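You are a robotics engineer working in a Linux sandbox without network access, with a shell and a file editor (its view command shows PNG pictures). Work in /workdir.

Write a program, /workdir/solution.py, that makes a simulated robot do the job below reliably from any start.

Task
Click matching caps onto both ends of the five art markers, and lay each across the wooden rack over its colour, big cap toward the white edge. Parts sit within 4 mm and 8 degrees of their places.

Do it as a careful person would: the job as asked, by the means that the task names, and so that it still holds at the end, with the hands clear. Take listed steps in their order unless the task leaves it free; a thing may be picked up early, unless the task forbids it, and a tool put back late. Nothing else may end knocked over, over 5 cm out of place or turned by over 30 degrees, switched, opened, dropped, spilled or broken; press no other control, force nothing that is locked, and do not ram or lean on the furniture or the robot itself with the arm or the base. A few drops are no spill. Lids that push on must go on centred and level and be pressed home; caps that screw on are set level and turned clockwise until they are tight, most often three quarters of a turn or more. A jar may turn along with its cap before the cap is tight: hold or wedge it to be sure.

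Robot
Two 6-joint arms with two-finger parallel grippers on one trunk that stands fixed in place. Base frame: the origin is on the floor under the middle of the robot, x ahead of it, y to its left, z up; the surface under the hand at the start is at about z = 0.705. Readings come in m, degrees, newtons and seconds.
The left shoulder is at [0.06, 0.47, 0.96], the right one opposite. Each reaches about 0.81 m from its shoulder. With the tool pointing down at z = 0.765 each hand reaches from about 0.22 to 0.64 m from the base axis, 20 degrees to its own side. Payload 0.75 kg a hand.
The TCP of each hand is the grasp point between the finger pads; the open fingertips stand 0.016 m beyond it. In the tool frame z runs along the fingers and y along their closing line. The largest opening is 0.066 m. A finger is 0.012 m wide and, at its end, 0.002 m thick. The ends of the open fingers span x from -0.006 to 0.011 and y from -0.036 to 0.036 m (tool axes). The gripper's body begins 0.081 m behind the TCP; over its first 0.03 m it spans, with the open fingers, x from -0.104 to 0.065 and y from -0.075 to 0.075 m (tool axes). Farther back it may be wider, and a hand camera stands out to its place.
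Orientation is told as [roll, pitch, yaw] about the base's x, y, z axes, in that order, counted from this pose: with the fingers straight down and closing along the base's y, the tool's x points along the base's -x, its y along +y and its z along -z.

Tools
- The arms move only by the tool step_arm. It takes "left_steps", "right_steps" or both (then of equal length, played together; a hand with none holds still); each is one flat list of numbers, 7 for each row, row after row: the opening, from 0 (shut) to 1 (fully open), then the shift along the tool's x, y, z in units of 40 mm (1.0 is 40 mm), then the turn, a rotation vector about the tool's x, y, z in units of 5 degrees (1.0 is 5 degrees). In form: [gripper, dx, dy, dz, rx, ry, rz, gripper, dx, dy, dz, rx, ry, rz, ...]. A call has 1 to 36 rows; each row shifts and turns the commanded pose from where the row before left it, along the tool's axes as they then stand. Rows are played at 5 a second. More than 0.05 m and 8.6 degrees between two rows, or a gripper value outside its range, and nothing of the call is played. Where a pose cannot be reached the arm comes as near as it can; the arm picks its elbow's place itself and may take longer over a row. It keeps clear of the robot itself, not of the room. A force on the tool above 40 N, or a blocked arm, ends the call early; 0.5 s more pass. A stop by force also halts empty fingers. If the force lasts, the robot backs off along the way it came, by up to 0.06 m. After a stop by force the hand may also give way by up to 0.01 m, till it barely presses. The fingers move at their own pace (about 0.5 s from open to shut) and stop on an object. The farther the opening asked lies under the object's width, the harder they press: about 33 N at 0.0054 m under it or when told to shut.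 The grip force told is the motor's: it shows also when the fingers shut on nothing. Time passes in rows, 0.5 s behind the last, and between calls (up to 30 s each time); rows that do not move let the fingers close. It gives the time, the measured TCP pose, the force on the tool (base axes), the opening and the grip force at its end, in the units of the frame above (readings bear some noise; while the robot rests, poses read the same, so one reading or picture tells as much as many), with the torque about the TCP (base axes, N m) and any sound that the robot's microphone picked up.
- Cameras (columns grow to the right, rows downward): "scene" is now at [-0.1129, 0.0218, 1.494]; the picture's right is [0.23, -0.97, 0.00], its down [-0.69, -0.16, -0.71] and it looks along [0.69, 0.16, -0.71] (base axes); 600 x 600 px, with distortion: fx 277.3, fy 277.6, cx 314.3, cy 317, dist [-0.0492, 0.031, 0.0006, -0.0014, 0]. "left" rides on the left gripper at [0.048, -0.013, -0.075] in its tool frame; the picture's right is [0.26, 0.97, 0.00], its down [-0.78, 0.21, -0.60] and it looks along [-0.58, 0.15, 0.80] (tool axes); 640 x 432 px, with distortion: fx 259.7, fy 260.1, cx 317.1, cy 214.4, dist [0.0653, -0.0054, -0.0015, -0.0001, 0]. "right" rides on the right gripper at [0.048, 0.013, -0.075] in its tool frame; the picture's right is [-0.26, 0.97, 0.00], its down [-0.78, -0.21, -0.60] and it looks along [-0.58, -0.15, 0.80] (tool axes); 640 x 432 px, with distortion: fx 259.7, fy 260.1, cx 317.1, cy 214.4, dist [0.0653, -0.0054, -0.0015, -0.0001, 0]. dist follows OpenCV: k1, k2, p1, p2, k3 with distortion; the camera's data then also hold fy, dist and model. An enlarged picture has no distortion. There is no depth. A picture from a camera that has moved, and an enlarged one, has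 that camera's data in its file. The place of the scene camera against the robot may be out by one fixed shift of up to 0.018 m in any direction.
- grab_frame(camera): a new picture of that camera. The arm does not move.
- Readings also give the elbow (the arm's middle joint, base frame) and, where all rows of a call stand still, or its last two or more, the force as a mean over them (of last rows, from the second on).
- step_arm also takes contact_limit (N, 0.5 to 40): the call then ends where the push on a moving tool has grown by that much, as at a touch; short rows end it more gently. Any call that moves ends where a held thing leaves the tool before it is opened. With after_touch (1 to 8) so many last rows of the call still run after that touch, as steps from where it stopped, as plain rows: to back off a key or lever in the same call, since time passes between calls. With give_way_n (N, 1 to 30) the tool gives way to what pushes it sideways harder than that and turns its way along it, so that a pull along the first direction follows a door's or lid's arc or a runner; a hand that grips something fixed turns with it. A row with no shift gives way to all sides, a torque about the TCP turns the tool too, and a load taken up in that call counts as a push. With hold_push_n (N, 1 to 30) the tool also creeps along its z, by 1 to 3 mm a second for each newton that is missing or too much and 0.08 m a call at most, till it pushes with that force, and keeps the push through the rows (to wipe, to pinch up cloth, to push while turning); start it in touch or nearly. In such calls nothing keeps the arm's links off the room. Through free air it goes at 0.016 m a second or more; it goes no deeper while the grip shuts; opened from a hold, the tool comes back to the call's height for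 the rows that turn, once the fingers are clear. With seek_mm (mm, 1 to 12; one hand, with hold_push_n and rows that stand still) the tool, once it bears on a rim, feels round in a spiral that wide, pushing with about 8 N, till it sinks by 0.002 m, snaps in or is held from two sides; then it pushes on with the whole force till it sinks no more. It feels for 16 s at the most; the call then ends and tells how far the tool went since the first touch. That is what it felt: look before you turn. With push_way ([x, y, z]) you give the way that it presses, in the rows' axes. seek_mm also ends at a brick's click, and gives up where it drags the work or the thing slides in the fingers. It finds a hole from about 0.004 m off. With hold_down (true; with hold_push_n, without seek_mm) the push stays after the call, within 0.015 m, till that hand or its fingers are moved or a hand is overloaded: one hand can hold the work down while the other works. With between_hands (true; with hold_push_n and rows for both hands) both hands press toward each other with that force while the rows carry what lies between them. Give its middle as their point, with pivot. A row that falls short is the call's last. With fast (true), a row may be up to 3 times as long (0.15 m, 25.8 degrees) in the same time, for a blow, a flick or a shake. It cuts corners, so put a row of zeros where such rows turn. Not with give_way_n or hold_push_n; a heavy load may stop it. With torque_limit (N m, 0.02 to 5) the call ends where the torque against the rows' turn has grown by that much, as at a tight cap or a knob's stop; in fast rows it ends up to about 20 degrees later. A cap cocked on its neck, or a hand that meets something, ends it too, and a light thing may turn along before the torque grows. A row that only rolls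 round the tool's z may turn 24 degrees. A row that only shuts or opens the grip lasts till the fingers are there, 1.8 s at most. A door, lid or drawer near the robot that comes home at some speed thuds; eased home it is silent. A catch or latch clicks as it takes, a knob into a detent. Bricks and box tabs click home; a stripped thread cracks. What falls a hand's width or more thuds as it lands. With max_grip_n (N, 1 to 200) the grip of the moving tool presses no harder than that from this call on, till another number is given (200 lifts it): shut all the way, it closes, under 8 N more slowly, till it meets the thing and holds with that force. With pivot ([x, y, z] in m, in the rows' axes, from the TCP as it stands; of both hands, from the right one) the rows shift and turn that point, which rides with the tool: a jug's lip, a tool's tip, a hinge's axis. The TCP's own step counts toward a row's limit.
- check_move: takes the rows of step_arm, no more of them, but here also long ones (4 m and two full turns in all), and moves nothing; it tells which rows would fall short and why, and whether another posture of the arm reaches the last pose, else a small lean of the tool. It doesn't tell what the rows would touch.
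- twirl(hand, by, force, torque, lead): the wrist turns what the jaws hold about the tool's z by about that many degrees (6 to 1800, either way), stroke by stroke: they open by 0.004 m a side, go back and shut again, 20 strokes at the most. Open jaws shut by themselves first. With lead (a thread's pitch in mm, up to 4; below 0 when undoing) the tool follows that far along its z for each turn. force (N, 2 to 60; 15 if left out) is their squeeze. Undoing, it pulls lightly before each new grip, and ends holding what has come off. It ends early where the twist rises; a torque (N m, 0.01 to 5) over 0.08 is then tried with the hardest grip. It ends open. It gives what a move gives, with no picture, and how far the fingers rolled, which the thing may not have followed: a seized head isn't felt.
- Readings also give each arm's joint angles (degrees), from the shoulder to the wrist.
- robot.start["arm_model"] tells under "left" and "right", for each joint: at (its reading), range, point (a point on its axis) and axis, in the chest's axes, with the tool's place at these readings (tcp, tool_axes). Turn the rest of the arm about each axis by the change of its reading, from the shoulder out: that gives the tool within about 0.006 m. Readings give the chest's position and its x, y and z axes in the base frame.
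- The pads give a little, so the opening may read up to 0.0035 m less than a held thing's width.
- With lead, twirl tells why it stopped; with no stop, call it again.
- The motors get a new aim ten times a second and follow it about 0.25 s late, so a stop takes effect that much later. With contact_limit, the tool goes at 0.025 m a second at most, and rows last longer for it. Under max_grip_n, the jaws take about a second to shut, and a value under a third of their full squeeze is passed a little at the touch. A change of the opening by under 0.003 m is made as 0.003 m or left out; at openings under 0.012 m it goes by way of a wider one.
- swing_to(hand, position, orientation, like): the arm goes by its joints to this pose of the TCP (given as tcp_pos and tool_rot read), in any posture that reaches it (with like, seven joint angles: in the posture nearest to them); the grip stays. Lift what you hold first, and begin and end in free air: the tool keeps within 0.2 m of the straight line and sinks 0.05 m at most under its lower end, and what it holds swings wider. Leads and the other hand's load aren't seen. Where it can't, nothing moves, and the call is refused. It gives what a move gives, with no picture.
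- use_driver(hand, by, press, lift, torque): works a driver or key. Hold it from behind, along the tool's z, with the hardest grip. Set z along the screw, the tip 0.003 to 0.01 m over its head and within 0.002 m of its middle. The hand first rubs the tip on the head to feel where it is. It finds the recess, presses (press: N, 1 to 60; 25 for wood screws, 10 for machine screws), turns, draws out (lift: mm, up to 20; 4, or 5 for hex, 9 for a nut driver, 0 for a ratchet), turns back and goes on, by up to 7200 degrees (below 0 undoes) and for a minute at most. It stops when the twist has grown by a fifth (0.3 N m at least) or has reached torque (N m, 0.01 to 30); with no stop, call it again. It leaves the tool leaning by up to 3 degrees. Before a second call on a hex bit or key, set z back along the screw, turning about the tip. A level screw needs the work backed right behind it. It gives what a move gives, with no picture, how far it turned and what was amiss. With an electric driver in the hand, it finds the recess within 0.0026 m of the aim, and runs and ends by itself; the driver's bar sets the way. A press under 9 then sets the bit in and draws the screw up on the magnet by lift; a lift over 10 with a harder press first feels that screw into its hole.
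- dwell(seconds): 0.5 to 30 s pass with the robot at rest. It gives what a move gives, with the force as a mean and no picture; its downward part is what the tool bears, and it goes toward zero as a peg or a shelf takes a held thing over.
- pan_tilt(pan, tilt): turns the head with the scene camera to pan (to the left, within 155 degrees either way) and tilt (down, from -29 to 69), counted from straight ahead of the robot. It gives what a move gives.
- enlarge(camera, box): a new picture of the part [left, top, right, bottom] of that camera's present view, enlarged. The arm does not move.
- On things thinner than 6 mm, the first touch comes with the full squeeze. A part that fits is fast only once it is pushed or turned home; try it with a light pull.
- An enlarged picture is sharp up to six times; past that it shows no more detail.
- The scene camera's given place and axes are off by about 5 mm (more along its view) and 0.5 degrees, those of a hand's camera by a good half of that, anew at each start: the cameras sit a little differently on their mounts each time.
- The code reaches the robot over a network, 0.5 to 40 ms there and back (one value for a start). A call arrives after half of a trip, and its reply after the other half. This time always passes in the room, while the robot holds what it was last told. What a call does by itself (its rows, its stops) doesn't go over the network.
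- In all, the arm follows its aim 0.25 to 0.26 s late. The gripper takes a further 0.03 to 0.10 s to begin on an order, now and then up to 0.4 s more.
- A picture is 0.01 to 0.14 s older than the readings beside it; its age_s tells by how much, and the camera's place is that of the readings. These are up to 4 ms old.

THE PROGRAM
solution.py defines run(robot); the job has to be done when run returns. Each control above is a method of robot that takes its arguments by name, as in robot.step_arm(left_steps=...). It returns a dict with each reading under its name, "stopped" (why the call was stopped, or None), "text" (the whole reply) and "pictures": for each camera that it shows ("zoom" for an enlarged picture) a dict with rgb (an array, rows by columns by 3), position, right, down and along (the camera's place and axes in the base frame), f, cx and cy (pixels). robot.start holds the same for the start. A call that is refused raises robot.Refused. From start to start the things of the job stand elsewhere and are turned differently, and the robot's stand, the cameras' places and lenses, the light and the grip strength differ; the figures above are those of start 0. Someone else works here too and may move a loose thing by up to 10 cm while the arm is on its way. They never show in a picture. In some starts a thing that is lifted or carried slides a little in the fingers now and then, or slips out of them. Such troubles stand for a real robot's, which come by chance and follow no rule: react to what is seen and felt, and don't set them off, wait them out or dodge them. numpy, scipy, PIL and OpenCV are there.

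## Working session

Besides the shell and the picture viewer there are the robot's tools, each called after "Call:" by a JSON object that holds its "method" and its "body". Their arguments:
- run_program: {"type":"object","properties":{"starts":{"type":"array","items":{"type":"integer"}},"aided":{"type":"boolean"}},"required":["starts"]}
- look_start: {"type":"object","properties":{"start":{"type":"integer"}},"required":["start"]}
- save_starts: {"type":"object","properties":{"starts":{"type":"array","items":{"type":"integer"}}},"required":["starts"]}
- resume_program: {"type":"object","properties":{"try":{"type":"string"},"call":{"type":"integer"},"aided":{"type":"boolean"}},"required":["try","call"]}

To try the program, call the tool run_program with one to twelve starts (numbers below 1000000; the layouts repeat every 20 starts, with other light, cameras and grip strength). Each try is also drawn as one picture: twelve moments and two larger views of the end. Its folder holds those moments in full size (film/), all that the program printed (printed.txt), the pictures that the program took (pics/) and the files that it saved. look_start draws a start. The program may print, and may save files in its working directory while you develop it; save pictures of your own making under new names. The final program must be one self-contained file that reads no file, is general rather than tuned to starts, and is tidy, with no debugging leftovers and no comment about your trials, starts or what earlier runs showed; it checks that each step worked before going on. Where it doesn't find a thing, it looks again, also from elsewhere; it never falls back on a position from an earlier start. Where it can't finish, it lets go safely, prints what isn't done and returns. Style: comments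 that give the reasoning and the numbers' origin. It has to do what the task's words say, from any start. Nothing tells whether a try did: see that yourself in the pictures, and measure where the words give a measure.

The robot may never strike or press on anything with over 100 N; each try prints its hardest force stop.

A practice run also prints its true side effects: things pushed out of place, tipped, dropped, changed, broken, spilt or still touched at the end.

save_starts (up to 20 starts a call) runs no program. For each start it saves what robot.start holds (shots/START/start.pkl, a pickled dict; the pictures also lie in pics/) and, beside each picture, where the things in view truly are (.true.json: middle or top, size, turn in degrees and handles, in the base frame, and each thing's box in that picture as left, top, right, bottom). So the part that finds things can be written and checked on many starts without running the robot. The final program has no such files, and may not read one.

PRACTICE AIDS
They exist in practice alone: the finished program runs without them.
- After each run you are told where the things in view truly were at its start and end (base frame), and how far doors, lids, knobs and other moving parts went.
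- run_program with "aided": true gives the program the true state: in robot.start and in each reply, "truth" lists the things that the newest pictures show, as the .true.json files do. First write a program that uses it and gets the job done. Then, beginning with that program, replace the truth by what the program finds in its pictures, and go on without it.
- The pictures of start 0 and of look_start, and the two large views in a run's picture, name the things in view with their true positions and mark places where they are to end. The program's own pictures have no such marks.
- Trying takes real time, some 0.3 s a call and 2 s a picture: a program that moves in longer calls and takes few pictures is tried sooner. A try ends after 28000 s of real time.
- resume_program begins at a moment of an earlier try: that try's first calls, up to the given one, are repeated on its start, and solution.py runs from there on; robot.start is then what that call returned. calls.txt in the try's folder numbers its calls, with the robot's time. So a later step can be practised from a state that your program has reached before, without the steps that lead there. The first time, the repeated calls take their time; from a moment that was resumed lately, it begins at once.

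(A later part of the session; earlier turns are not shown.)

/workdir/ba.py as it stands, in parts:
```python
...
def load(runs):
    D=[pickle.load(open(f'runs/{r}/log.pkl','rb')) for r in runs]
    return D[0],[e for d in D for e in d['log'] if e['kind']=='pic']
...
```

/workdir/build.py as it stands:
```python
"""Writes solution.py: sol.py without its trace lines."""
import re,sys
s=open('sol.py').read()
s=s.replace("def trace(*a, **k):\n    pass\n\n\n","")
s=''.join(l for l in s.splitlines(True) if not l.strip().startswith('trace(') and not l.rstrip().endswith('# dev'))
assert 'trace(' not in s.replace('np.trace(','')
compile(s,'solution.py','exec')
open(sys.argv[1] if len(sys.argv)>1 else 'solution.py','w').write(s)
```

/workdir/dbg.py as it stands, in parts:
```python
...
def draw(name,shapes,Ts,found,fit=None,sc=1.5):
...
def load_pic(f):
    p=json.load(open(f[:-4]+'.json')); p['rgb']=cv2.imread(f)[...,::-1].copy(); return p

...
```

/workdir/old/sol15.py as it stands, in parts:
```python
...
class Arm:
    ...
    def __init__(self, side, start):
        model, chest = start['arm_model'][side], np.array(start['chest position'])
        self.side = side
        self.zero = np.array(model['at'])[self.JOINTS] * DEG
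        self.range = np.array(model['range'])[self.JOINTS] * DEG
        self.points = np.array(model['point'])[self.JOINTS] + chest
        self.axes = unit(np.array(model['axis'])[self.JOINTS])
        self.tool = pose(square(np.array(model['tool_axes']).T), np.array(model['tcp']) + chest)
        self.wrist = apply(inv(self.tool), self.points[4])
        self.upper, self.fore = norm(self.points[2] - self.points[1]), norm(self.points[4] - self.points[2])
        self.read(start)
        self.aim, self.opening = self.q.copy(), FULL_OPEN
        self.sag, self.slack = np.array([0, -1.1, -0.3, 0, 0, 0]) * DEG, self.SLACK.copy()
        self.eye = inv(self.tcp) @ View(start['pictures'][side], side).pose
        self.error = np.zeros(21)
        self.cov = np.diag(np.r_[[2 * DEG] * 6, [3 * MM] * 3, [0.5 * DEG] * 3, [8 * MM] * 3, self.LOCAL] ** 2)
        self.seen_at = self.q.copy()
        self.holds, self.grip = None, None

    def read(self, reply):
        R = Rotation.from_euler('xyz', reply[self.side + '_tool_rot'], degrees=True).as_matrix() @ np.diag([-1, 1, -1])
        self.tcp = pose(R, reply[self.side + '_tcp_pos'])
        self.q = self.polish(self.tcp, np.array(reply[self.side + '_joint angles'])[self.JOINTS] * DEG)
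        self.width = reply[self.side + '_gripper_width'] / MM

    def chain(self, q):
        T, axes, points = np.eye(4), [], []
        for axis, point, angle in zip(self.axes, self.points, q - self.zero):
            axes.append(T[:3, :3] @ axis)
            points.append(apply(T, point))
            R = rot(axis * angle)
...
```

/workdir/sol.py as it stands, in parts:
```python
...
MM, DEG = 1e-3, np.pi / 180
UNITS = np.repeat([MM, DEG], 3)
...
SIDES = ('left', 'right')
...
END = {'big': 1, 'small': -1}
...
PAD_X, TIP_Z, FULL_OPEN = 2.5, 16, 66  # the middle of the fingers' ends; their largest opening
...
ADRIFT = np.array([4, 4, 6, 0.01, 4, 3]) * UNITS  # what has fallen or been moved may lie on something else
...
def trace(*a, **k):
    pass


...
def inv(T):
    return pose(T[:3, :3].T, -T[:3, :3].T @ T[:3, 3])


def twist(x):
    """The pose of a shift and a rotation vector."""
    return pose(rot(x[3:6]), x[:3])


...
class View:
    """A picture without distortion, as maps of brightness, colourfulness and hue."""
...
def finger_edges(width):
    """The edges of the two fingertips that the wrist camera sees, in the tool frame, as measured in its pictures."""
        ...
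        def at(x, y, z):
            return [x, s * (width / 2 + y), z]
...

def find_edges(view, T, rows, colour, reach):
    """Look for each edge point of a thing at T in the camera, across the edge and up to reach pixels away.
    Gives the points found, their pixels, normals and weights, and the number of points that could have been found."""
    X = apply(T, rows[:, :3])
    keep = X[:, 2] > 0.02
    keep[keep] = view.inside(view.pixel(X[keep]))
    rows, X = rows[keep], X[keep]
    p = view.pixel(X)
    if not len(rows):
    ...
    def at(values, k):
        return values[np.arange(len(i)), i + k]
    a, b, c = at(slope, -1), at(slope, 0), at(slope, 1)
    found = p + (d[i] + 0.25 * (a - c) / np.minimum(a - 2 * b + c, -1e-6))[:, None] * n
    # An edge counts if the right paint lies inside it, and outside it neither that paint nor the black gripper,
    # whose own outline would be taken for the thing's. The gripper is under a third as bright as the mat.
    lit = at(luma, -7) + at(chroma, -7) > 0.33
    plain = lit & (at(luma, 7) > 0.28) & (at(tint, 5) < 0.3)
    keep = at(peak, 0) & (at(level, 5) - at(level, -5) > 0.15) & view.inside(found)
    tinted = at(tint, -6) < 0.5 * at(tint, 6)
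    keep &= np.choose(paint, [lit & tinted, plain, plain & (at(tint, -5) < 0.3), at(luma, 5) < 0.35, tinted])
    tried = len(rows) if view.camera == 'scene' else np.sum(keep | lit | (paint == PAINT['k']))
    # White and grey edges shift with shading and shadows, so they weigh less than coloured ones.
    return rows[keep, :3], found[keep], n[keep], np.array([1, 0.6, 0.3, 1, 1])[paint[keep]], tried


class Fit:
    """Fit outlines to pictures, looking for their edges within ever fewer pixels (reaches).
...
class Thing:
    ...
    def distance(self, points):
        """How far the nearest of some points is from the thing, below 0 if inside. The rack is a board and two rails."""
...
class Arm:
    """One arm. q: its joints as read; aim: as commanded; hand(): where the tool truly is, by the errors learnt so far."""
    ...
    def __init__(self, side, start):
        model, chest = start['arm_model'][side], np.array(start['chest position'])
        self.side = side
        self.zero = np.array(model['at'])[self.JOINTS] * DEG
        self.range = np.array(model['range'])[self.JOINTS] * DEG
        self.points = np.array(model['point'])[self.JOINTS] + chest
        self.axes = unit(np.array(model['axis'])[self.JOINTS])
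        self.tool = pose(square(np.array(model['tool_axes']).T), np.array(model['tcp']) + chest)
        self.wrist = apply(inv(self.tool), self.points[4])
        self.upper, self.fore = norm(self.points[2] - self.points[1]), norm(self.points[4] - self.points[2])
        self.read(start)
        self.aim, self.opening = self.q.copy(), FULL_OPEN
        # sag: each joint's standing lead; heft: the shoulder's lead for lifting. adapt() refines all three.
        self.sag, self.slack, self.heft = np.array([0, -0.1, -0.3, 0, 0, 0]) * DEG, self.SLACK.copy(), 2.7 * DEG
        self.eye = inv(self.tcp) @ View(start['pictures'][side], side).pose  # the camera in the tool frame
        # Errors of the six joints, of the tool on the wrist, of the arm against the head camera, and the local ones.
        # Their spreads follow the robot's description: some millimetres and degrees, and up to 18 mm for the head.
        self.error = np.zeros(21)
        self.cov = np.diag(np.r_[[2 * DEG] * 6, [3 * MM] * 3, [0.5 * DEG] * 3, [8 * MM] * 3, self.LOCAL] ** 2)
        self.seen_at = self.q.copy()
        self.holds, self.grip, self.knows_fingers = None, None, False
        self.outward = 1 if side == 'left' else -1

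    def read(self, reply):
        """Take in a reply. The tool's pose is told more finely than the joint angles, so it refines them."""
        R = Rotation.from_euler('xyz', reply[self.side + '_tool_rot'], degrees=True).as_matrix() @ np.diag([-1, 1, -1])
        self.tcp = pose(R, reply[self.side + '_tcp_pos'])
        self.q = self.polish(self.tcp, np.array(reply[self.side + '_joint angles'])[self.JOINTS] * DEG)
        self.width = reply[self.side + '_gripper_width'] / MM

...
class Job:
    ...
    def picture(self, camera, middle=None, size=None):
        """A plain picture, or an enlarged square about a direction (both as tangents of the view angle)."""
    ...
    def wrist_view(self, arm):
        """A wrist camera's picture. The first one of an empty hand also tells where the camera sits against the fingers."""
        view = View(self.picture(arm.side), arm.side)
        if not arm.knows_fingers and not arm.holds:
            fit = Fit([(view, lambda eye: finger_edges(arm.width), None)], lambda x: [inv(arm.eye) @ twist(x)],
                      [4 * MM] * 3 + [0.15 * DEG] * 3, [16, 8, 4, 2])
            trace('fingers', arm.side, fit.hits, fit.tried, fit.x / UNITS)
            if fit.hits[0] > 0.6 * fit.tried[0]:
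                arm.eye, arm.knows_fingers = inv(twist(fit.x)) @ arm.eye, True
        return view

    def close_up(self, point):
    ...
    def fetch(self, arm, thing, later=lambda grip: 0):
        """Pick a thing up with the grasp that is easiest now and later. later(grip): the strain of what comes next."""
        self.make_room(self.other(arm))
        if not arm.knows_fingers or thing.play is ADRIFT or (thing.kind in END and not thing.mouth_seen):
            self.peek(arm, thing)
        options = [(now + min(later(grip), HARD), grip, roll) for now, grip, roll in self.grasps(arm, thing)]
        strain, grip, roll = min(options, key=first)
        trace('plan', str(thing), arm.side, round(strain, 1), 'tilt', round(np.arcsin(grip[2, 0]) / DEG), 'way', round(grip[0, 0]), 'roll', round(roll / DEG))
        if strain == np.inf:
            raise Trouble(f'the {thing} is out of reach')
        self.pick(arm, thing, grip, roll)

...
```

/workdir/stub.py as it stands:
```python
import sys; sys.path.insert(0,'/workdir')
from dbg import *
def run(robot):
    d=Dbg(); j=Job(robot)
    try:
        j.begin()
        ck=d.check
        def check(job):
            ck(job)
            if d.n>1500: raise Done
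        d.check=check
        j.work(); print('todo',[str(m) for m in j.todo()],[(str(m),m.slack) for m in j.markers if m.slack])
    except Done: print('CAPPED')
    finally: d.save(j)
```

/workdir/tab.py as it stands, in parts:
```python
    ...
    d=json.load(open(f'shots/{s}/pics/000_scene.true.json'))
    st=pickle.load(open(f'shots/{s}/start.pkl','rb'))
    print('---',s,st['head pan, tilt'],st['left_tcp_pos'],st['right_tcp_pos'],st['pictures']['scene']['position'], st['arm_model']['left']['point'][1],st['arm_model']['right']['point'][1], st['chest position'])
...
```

```bash
cd /workdir && cat > fg.py <<'EOF'
from dbg import *
import sys
def pics(run):
    log=pickle.load(open(f'runs/{run}/log.pkl','rb'))['log']; P=[e for e in log if e['kind']=='pic']
    F=[f for f in sorted(glob.glob(f'runs/{run}/pics/*.png'),key=lambda f:int(f.split('/')[-1].split('_')[0])) if not f.split('/')[-1].startswith('000')]
    F=F[len(F)-len(P):]; out={}
    for e,f in zip(P,F):
        c=max((c for c in log if c['kind']=='call' and c['n']<e['n']),key=lambda c:c['n'])
        out[e['n']]=(e,f,c['r'])
    return out
if __name__=='__main__':
    ims=[]
    for run,n in [('040_start401',23),('040_start401',27),('040_start401',12),('040_start409',22)]:
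        e,f,r=pics(run)[n]; side=e['cam']; v=View({**e['pic'],'rgb':cv2.imread(f)[...,::-1].copy()},side); w=r[side+'_gripper_width']/MM
        eye=e['eye'][side]; keep=[]
        sol.trace=lambda *a: keep.append(a)
        fit=Fit([(v,lambda eye:finger_edges(w),None)],lambda x:[inv(eye)@twist(x)],[4*MM]*3+[.15*DEG]*3,[16,8,4,2])
        print(run,n,side,w,fit.hits,fit.tried,fit.x/UNITS)
        draw('tmp/fg',*keep[-1][1:],sc=1); ims.append(cv2.imread('tmp/fg.jpg'))
    cv2.imwrite('m.png',np.vstack([np.hstack(ims[:2]),np.hstack(ims[2:])]))
EOF
python3 fg.py
```

```text
040_start401 23 left 66.0 [37] [72] [-2.78  0.1   3.4   0.01  0.02 -0.02]
040_start401 27 left 25.0 [37] [72] [-0.93 -0.49 -1.84 -0.    0.01 -0.01]
040_start401 12 right 66.0 [43] [72] [ 6.69  1.44 -1.36  0.06  0.01 -0.08]
040_start409 22 left 65.9 [47] [72] [-0.35 -0.46  4.78 -0.06  0.    0.09]
```

View /workdir/m.png

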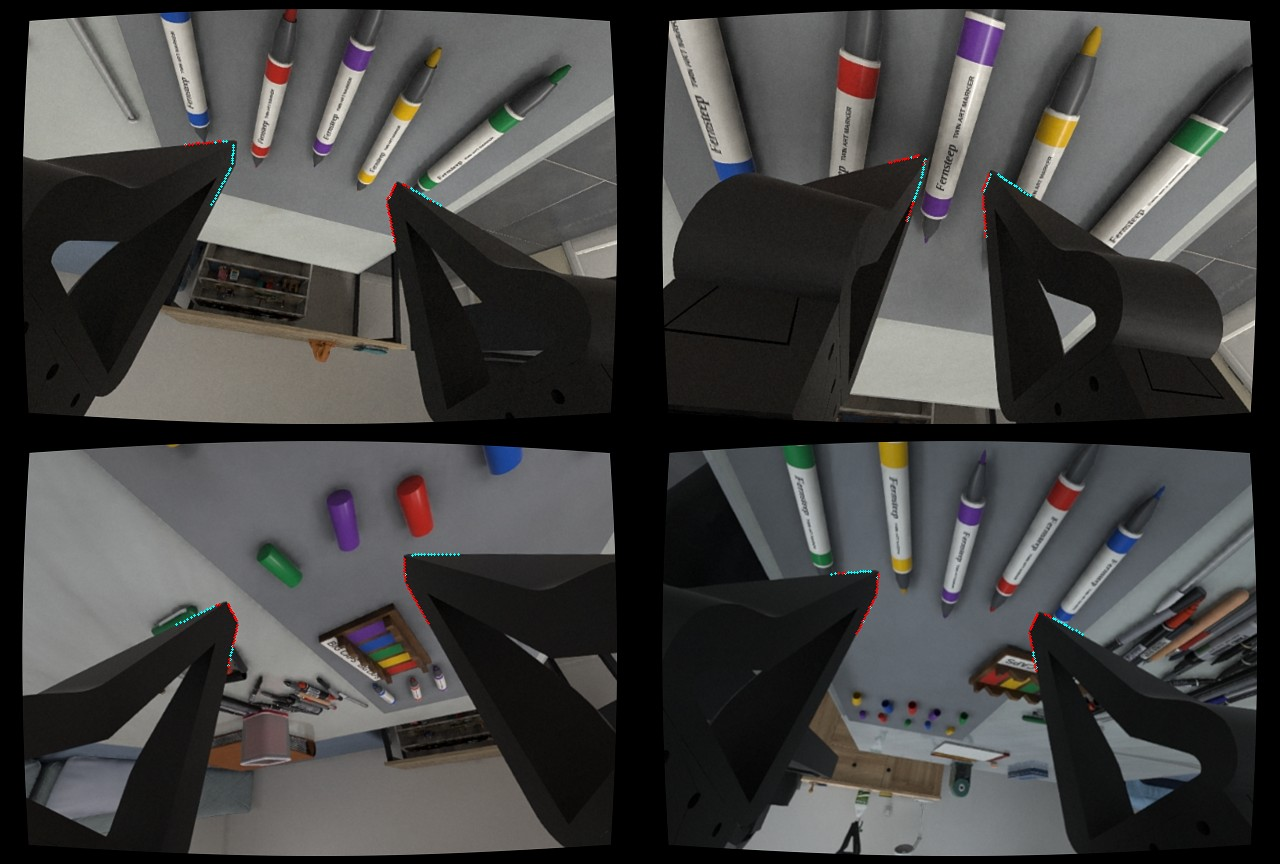

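Call:
{"method": "save_starts", "body": {"starts": [400,401,402,403,404,405,406,407,408,409]}}

```text
shots/400: start.pkl, pics/000_scene.true.json, pics/000_right.true.json, pics/000_left.true.json
shots/401: start.pkl, pics/000_scene.true.json, pics/000_right.true.json, pics/000_left.true.json
shots/402: start.pkl, pics/000_scene.true.json, pics/000_right.true.json, pics/000_left.true.json
shots/403: start.pkl, pics/000_scene.true.json, pics/000_right.true.json, pics/000_left.true.json
shots/404: start.pkl, pics/000_scene.true.json, pics/000_right.true.json, pics/000_left.true.json
shots/405: start.pkl, pics/000_scene.true.json, pics/000_right.true.json, pics/000_left.true.json
shots/406: start.pkl, pics/000_scene.true.json, pics/000_right.true.json, pics/000_left.true.json
shots/407: start.pkl, pics/000_scene.true.json, pics/000_right.true.json, pics/000_left.true.json
shots/408: start.pkl, pics/000_scene.true.json, pics/000_right.true.json, pics/000_left.true.json
shots/409: start.pkl, pics/000_scene.true.json, pics/000_right.true.json, pics/000_left.true.json
```

```bash
cd /workdir && ls runs/039_start401/pics | head -30 | tr '\n' ' '; cat runs/039_start401/pics/$(ls runs/039_start401/pics | grep left.json | sed -n 2p); nproc; grep -h '\] fingers' runs/03[4678]*/out.txt | awk '{print $3,$4}' | sort | uniq -c | sort -k3 | tr '\n' ';'
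```

```text
000_left.json 000_left.png 000_right.json 000_right.png 000_scene.json 000_scene.png 004_zoom.json 004_zoom.png 005_zoom.json 005_zoom.png 006_zoom.json 006_zoom.png 007_zoom.json 007_zoom.png 009_zoom.json 009_zoom.png 010_zoom.json 010_zoom.png 014_right.json 014_right.png 019_right.json 019_right.png 028_left.json 028_left.png 033_left.json 033_left.png 055_zoom.json 055_zoom.png 056_zoom.json 056_zoom.png {"position": [0.5063, 0.1026, 0.8766], "right": [-0.96, -0.2675, -0.0832], "down": [-0.2157, 0.5162, 0.8289], "along": [-0.1788, 0.8136, -0.5532], "f": 259.7, "cx": 317.1, "cy": 214.4, "fy": 260.1, "dist": [0.0653, -0.0054, -0.0015, -0.0001, 0], "model": "radial", "age_s": 0.028}2
      1 right [27];      1 right [46];      2 left [46];      1 left [48];      2 right [48];      1 right [51];      1 right [52];      2 left [53];      1 left [56];      2 right [57];      1 right [58];      1 right [59];      2 left [59];      1 left [60];      1 right [62];      2 left [62];      2 left [63];      1 right [67];      1 left [68];      1 right [69];      1 right [70];      1 left [72];      2 right [72];
```

```bash
cd /workdir && cat > fg2.py <<'EOF'
from dbg import *
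import sys,inspect
src=inspect.getsource(sol.find_edges)
def variant(rule):
    ns=dict(vars(sol)); exec(src.replace('at(luma, 5) < 0.35',rule),ns); return ns['find_edges']
RULES={'old':'at(luma, 5) < 0.35','rel6':'at(luma, 5) < 0.6 * at(luma, -5)','rel7':'(at(luma, 5) < 0.7 * at(luma, -5)) & (at(luma,5)<0.7)'}
def views(s,side,limit=7):
    st=pickle.load(open(f'shots/{s}/start.pkl','rb')); arm=Arm(side,st); out=[]
    for f in sorted(glob.glob(f'runs/039_start{s}/pics/*_{side}.png'),key=lambda f:int(f.split('/')[-1].split('_')[0]))[:limit]:
        out.append((f.split('/')[-1][:3],View(load_pic(f),side)))
    return arm,out
def ffit(arm,v,w,reaches=(16,8,4,2),x=None):
    return Fit([(v,lambda eye:finger_edges(w),None)],lambda x:[inv(arm.eye)@twist(x)],[4*MM]*3+[.15*DEG]*3,reaches,x)
if __name__=='__main__':
  for s in range(400,410):
    for side in SIDES:
        arm,V=views(s,side,4 if side=='right' else 3); print(s,side)
        for n,v in V:
            o=[]
            for name,rule in RULES.items():
                sol.find_edges=variant(rule)
                w,f=max(((w,ffit(arm,v,w)) for w in ((66,25) if side=='left' else (66,25.9,23.4))),key=lambda a:a[1].hits[0]+5*(a[0]==66))
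                o.append(f'{name} w{w:.0f} {f.hits[0]} {np.round(f.x[:3]/MM,1)}')
            print('   ',n,' | '.join(o))
EOF
python3 fg2.py | sed -e 's/  */ /g' -e 's/\[ /[/g'
```

```text
400 left
 000 old w66 67 [-1.9 -2.1 0.1] | rel6 w66 67 [-1.9 -2.1 0.1] | rel7 w66 67 [-1.9 -2.1 0.1]
 026 old w66 71 [-1.9 -2.2 0.1] | rel6 w66 71 [-1.9 -2.2 0.1] | rel7 w66 71 [-1.9 -2.2 0.1]
 033 old w25 44 [-1.7 -2.3 -0.5] | rel6 w25 58 [-2. -2.1 0.3] | rel7 w25 69 [-2. -2.1 0.4]
400 right
 000 old w66 72 [6.2 -1.1 -4. ] | rel6 w66 72 [6.2 -1.1 -4. ] | rel7 w66 72 [6.2 -1.1 -4. ]
 014 old w66 64 [6.3 -1.1 -4. ] | rel6 w66 72 [6.2 -1.1 -4. ] | rel7 w66 72 [6.2 -1.1 -4. ]
 018 old w66 67 [6.2 -1.1 -3.9] | rel6 w66 71 [6.2 -1.1 -4. ] | rel7 w66 71 [6.2 -1.1 -4. ]
 048 old w26 22 [2.5 -3.1 2.2] | rel6 w26 53 [6.4 -1. -4.2] | rel7 w26 64 [6.3 -1.1 -3.9]
401 left
 000 old w66 57 [-3.4 0.8 5.2] | rel6 w66 66 [-3.4 0.8 5.2] | rel7 w66 68 [-3.4 0.8 5.2]
 028 old w66 37 [-2.8 0.1 3.4] | rel6 w66 70 [-3.4 0.8 5.2] | rel7 w66 70 [-3.4 0.8 5.2]
 033 old w25 37 [-0.9 -0.5 -1.8] | rel6 w25 42 [-2.9 0.6 3.9] | rel7 w25 44 [-2.7 0.4 3.2]
401 right
 000 old w66 62 [6.8 1.4 -1.2] | rel6 w66 71 [6.7 1.4 -1.3] | rel7 w66 72 [6.7 1.4 -1.3]
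 014 old w66 42 [6.7 1.4 -1.4] | rel6 w66 62 [6.8 1.4 -1.2] | rel7 w66 63 [6.8 1.4 -1.3]
 019 old w66 72 [6.7 1.4 -1.2] | rel6 w66 72 [6.7 1.4 -1.2] | rel7 w66 72 [6.7 1.4 -1.2]
 191 old w66 55 [6.7 1.4 -1.3] | rel6 w66 68 [6.7 1.4 -1.3] | rel7 w66 70 [6.7 1.4 -1.3]
402 left
 000 old w66 42 [4.6 -0.4 -2.1] | rel6 w66 55 [4.5 -0.4 -2.1] | rel7 w66 60 [4.5 -0.4 -2.1]
 025 old w66 52 [4.5 -0.4 -2.2] | rel6 w66 66 [4.5 -0.4 -2.2] | rel7 w66 68 [4.5 -0.4 -2.2]
 030 old w25 17 [1.2 1.2 1. ] | rel6 w25 37 [4.5 -0.3 -2. ] | rel7 w25 47 [4.8 -0.5 -2.8]
402 right
 000 old w66 72 [5.1 -0.3 -0.6] | rel6 w66 72 [5.1 -0.3 -0.6] | rel7 w66 72 [5.1 -0.3 -0.6]
 014 old w66 46 [5.1 -0.3 -0.5] | rel6 w66 72 [5.1 -0.3 -0.5] | rel7 w66 72 [5.1 -0.3 -0.5]
 018 old w66 44 [5. -0.3 -0.5] | rel6 w66 57 [5. -0.3 -0.6] | rel7 w66 57 [5. -0.3 -0.6]
 047 old w26 67 [5.3 -0.2 -1. ] | rel6 w26 61 [5.3 -0.2 -1. ] | rel7 w26 68 [5.2 -0.2 -0.9]
403 left
 000 old w66 70 [-0.8 1.8 1.6] | rel6 w66 70 [-0.8 1.8 1.6] | rel7 w66 70 [-0.8 1.8 1.6]
 027 old w66 45 [-0.8 1.8 1.5] | rel6 w66 69 [-0.7 1.8 1.5] | rel7 w66 69 [-0.7 1.8 1.5]
 033 old w25 47 [-1.1 1.8 2.2] | rel6 w25 51 [-1.1 1.8 2.2] | rel7 w25 54 [-1.1 1.8 2.2]
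403 right
 000 old w66 70 [1.4 -2.4 2.8] | rel6 w66 70 [1.4 -2.4 2.8] | rel7 w66 70 [1.4 -2.4 2.8]
 014 old w66 61 [1.4 -2.4 2.8] | rel6 w66 72 [1.4 -2.4 2.8] | rel7 w66 72 [1.4 -2.4 2.8]
 019 old w66 72 [1.4 -2.4 2.8] | rel6 w66 72 [1.4 -2.4 2.8] | rel7 w66 72 [1.4 -2.4 2.8]
 050 old w26 42 [1.5 -2.3 2.4] | rel6 w26 57 [1.5 -2.3 2.5] | rel7 w26 67 [1.5 -2.3 2.5]
404 left
 000 old w66 48 [-0.2 -3.1 6.4] | rel6 w66 70 [-0.2 -3.1 6.4] | rel7 w66 71 [-0.2 -3.1 6.4]
 026 old w66 52 [-0.2 -3. 6.5] | rel6 w66 69 [-0.2 -3. 6.5] | rel7 w66 69 [-0.2 -3. 6.5]
 031 old w66 23 [-4.8 0.4 -1.8] | rel6 w25 47 [-0.1 -3. 6.3] | rel7 w25 49 [-0.1 -3. 6.3]
404 right
 000 old w66 70 [2.8 1.6 -3.1] | rel6 w66 69 [2.8 1.6 -3.1] | rel7 w66 70 [2.8 1.6 -3.1]
 014 old w66 42 [2.7 1.6 -3.1] | rel6 w66 67 [2.8 1.6 -3.1] | rel7 w66 67 [2.8 1.6 -3.1]
 018 old w66 56 [2.8 1.6 -3. ] | rel6 w66 69 [2.8 1.6 -3. ] | rel7 w66 69 [2.8 1.6 -3. ]
 047 old w26 51 [3.1 1.7 -3.9] | rel6 w26 72 [2.9 1.6 -3.3] | rel7 w26 72 [2.9 1.6 -3.3]
405 left
 000 old w66 72 [4.8 -1.4 -6.3] | rel6 w66 72 [4.8 -1.4 -6.3] | rel7 w66 72 [4.8 -1.4 -6.3]
 029 old w66 72 [4.8 -1.4 -6.3] | rel6 w66 72 [4.8 -1.4 -6.3] | rel7 w66 72 [4.8 -1.4 -6.3]
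 034 old w25 27 [4.3 -1.3 -5.1] | rel6 w25 48 [4.4 -1.4 -5.4] | rel7 w25 51 [4.4 -1.4 -5.2]
405 right
 000 old w66 71 [-0.5 2.2 0.2] | rel6 w66 71 [-0.6 2.2 0.2] | rel7 w66 71 [-0.6 2.2 0.2]
 015 old w66 58 [-0.6 2.2 0.3] | rel6 w66 58 [-0.6 2.2 0.3] | rel7 w66 58 [-0.6 2.2 0.3]
 020 old w66 72 [-0.6 2.2 0.3] | rel6 w66 72 [-0.6 2.2 0.3] | rel7 w66 72 [-0.6 2.2 0.3]
 050 old w26 68 [-0.4 2.2 0. ] | rel6 w26 67 [-0.4 2.2 0. ] | rel7 w26 68 [-0.4 2.2 0. ]
406 left
 000 old w66 50 [4. 1.4 -1.3] | rel6 w66 60 [4. 1.4 -1.4] | rel7 w66 60 [4. 1.4 -1.4]
 026 old w66 39 [3.9 1.4 -1.5] | rel6 w66 71 [4. 1.4 -1.4] | rel7 w66 71 [4. 1.4 -1.4]
 031 old w25 17 [-0.9 3.5 -1. ] | rel6 w25 53 [3.8 1.4 -1. ] | rel7 w25 58 [3.8 1.5 -0.9]
406 right
 000 old w66 61 [4.3 1.4 -1.6] | rel6 w66 72 [4.3 1.4 -1.6] | rel7 w66 72 [4.3 1.4 -1.6]
 014 old w66 41 [4.2 1.5 -1.6] | rel6 w66 67 [4.3 1.4 -1.5] | rel7 w66 67 [4.3 1.4 -1.5]
 018 old w66 55 [4.3 1.4 -1.5] | rel6 w66 58 [4.3 1.4 -1.5] | rel7 w66 67 [4.3 1.4 -1.5]
 048 old w26 71 [4.4 1.5 -1.7] | rel6 w26 72 [4.4 1.5 -1.7] | rel7 w26 72 [4.4 1.5 -1.7]
407 left
 000 old w66 69 [1.6 -2.1 2.1] | rel6 w66 69 [1.6 -2.1 2.1] | rel7 w66 69 [1.6 -2.1 2.1]
 028 old w66 55 [1.6 -2.1 2. ] | rel6 w66 68 [1.6 -2.1 2.1] | rel7 w66 71 [1.7 -2.1 2.1]
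 033 old w25 29 [2. -2.2 1.4] | rel6 w25 49 [2.3 -2.3 0.5] | rel7 w25 53 [2.3 -2.3 0.6]
407 right
 000 old w66 61 [6.2 2.1 -3.5] | rel6 w66 70 [6.2 2.1 -3.5] | rel7 w66 71 [6.2 2.1 -3.5]
 014 old w66 27 [4.3 0.5 -0.5] | rel6 w66 33 [4.1 -0. 1.5] | rel7 w66 34 [4. -0.1 1.8]
 019 old w66 61 [6.1 2.1 -3.6] | rel6 w66 72 [6.2 2.1 -3.5] | rel7 w66 72 [6.2 2.1 -3.5]
 048 old w26 32 [1.5 1.1 5. ] | rel6 w23 69 [6.2 2.2 -3.5] | rel7 w23 70 [6.2 2.1 -3.5]
408 left
 000 old w66 57 [-1.1 3.2 -0.7] | rel6 w66 54 [-1.1 3.2 -0.7] | rel7 w66 57 [-1.1 3.2 -0.7]
 028 old w66 56 [-1.2 3.2 -0.7] | rel6 w66 64 [-1.2 3.2 -0.7] | rel7 w66 64 [-1.2 3.2 -0.7]
 033 old w25 23 [-1. 3.4 -0.7] | rel6 w25 47 [-0.8 3.2 -1.4] | rel7 w25 48 [-0.8 3.2 -1.5]
408 right
 000 old w66 71 [0.2 0.6 2.9] | rel6 w66 70 [0.2 0.6 2.9] | rel7 w66 71 [0.2 0.6 2.9]
 014 old w66 61 [0.2 0.6 2.9] | rel6 w66 72 [0.2 0.6 2.9] | rel7 w66 72 [0.2 0.6 2.9]
 019 old w66 72 [0.2 0.7 3. ] | rel6 w66 72 [0.2 0.7 3. ] | rel7 w66 72 [0.2 0.7 3. ]
 048 old w26 69 [0.4 0.8 2.4] | rel6 w26 72 [0.4 0.7 2.4] | rel7 w26 72 [0.4 0.7 2.4]
409 left
 000 old w66 56 [-0.4 -0.4 5. ] | rel6 w66 62 [-0.4 -0.4 4.9] | rel7 w66 68 [-0.4 -0.4 4.9]
 025 old w66 42 [-0.5 -0.4 4.9] | rel6 w66 66 [-0.4 -0.4 4.9] | rel7 w66 67 [-0.4 -0.4 4.9]
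 031 old w25 41 [0.5 -0.9 2.5] | rel6 w25 49 [0.5 -0.8 2.5] | rel7 w25 47 [0.6 -0.9 2.3]
409 right
 000 old w66 71 [3. -0.9 -0.2] | rel6 w66 72 [3. -0.9 -0.2] | rel7 w66 72 [3. -0.9 -0.2]
 014 old w66 65 [3. -0.9 -0.1] | rel6 w66 72 [3. -0.9 -0.1] | rel7 w66 72 [3. -0.9 -0.1]
 018 old w66 56 [3. -0.9 -0. ] | rel6 w66 62 [2.9 -0.9 -0.1] | rel7 w66 62 [2.9 -0.9 -0.1]
 079 old w26 52 [3.1 -0.9 -0.4] | rel6 w26 64 [3.1 -0.9 -0.3] | rel7 w26 66 [3.1 -0.9 -0.3]
```

```bash
cd /workdir && python3 - <<'EOF'
s=open('sol.py').read()
def rep(a,b):
    global s
    assert s.count(a)==1,(s.count(a),a); s=s.replace(a,b)
rep('''    keep &= np.choose(paint, [lit & tinted, plain, plain & (at(tint, -5) < 0.3), at(luma, 5) < 0.35, tinted])
''','''    # A finger's face may catch the light, but stays darker than the mat and than what lies behind it.
    dark = at(luma, 5) < 0.7 * np.minimum(at(luma, -5), 1)
    keep &= np.choose(paint, [lit & tinted, plain, plain & (at(tint, -5) < 0.3), dark, tinted])
''')
rep('''        self.eye = inv(self.tcp) @ View(start['pictures'][side], side).pose  # the camera in the tool frame
''','''        view = View(start['pictures'][side], side)
        self.eye, self.fingers = inv(self.tcp) @ view.pose, 0  # the camera in the tool frame; how well it has seen the fingers
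        self.find_fingers(view)
''')
rep('''        self.holds, self.grip, self.knows_fingers = None, None, False
        self.outward = 1 if side == 'left' else -1
''','''        self.holds, self.grip = None, None
        self.outward = 1 if side == 'left' else -1

    def find_fingers(self, view):
        """Correct the camera's place on its mount by a picture of the open fingertips. A dark background hides some of
        their edges, so the picture that shows most of them counts; with under 60 % the fit may be millimetres off."""
        fit = Fit([(view, lambda eye: finger_edges(self.width), None)], lambda x: [inv(self.eye) @ twist(x)],
                  [4 * MM] * 3 + [0.15 * DEG] * 3, [16, 8, 4, 2])
        share = fit.hits[0] / max(fit.tried[0], 30)
        trace('fingers', self.side, fit.hits, fit.tried, fit.x / UNITS)
        if share > max(self.fingers, 0.6):
            self.eye, self.fingers = inv(twist(fit.x)) @ self.eye, share
''')
rep('''        """A wrist camera's picture. The first one of an empty hand also tells where the camera sits against the fingers."""
        view = View(self.picture(arm.side), arm.side)
        if not arm.knows_fingers and not arm.holds:
            fit = Fit([(view, lambda eye: finger_edges(arm.width), None)], lambda x: [inv(arm.eye) @ twist(x)],
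                      [4 * MM] * 3 + [0.15 * DEG] * 3, [16, 8, 4, 2])
            trace('fingers', arm.side, fit.hits, fit.tried, fit.x / UNITS)
            if fit.hits[0] > 0.6 * fit.tried[0]:
                arm.eye, arm.knows_fingers = inv(twist(fit.x)) @ arm.eye, True
        return view
''','''        """A wrist camera's picture. Until one has shown nearly all of the open fingertips, each is also used for that."""
        view = View(self.picture(arm.side), arm.side)
        if arm.opening == FULL_OPEN and arm.fingers < 0.9:
            arm.find_fingers(view)
        return view
''')
rep('''        if not arm.knows_fingers or thing.play is ADRIFT or (thing.kind in END and not thing.mouth_seen):
''','''        # A hand that hasn't been measured yet may be centimetres off, so it first looks from a safe distance.
        measured = arm.fingers and arm.error.any()
        if not measured or thing.play is ADRIFT or (thing.kind in END and not thing.mouth_seen):
''')
open('sol.py','w').write(s)
EOF
grep -n knows_fingers sol.py *.py | head; cat > fg3.py <<'EOF'
from dbg import *
import os
for s in sorted(os.listdir('shots'),key=int):
    st=pickle.load(open(f'shots/{s}/start.pkl','rb')); o=[]
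    for side in SIDES:
        keep=[]; sol.trace=lambda k,*a: keep.append(a) if k=='fingers' else None
        a=Arm(side,st); o.append(f'{a.width:.0f} {keep[0][1][0]}/{keep[0][2][0]} {np.round(keep[0][3][:3],1)}')
    print(s,*o,end=' ;  ' )
EOF
python3 fg3.py | sed -e 's/  */ /g' -e 's/\[ /[/g'
```

```text
solution.py:613:        self.holds, self.grip, self.knows_fingers = None, None, False
solution.py:979:        if not arm.knows_fingers and not arm.holds:
solution.py:983:                arm.eye, arm.knows_fingers = inv(twist(fit.x)) @ arm.eye, True
solution.py:1629:        if not arm.knows_fingers or thing.play is ADRIFT or (thing.kind in END and not thing.mouth_seen):
0 66 68/72 [-1.3 -3.4 4.9] 66 72/72 [-0.8 4.6 -1.2] ; 1 66 66/72 [1.4 -5.2 1.6] 66 72/72 [0.9 -0.9 -0.8] ; 2 66 65/72 [2.5 2.4 2. ] 66 71/72 [4.5 0.4 -2.6] ; 3 66 72/72 [1. -0.7 4.1] 66 72/72 [1.8 0.8 0.7] ; 4 66 72/72 [-2.5 -0.2 -2. ] 66 72/72 [-3.2 0.2 3.8] ; 5 66 68/72 [4.1 0.8 1.6] 66 71/72 [0.7 1.7 0.5] ; 6 66 44/72 [3. 2.6 -2.3] 66 72/72 [1.6 0.6 2.4] ; 7 66 72/72 [-1.9 -0.4 -0.9] 66 72/72 [-2. 0.1 2.5] ; 8 66 68/72 [5.5 -1.9 -4.8] 66 69/72 [-3.2 -3.3 4.1] ; 9 66 72/72 [0.8 0.1 1.5] 66 72/72 [3.3 0.3 -2.3] ; 10 66 70/72 [1.9 -2.5 1.1] 66 72/72 [-2.1 -0.1 3.6] ; 11 66 65/72 [0. 3.9 -2.6] 66 65/72 [3. 0.7 -0.1] ; 12 66 71/72 [-0.2 0.2 2.2] 66 72/72 [0.9 0.5 -5. ] ; 13 66 65/72 [-2.6 2. -1.6] 66 72/72 [3.6 2. -0.1] ; 14 66 60/72 [2.2 -2.6 -0.3] 66 72/72 [3.1 1.6 0.8] ; 15 66 65/72 [-3.4 1. 6.2] 66 72/72 [-0.9 -0.4 2.3] ; 16 66 68/72 [2.7 0.3 -1.9] 66 72/72 [-2.2 -3. -0.6] ; 17 66 71/72 [0.3 0.3 -0.4] 66 71/72 [-0.4 1.2 3.9] ; 18 66 64/72 [-3.7 -2.1 2.2] 66 72/72 [2.8 0.9 -4. ] ; 19 66 72/72 [-6. 1.8 1.7] 66 68/72 [1.3 -1. 0.8] ; 400 66 67/72 [-1.9 -2.1 0.1] 66 72/72 [6.2 -1.1 -4. ] ; 401 66 68/72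 [-3.4 0.8 5.2] 66 72/72 [6.7 1.4 -1.3] ; 402 66 60/72 [4.5 -0.4 -2. ] 66 72/72 [5. -0.3 -0.5] ; 403 66 70/72 [-0.8 1.8 1.6] 66 70/72 [1.4 -2.4 2.8] ; 404 66 71/72 [-0.2 -3.1 6.6] 66 70/72 [2.7 1.6 -3. ] ; 405 66 72/72 [4.8 -1.4 -6.3] 66 71/72 [-0.6 2.2 0.2] ; 406 66 59/72 [3.9 1.4 -1.2] 66 72/72 [4.3 1.4 -1.4] ; 407 66 69/72 [1.6 -2.1 2.1] 66 71/72 [6.2 2.1 -3.5] ; 408 66 57/72 [-1.1 3.2 -0.9] 66 71/72 [0.3 0.6 2.7] ; 409 66 68/72 [-0.4 -0.4 4.8] 66 72/72 [3. -0.9 -0.3] ; 
```

```bash
cd /workdir && cp sol.py old/sol_e20.py && python3 build.py old/solution_f3.py && cp stub.py solution.py && rm -rf runs/039_start40[2346-8]/pics
```

```text
(no output)
```

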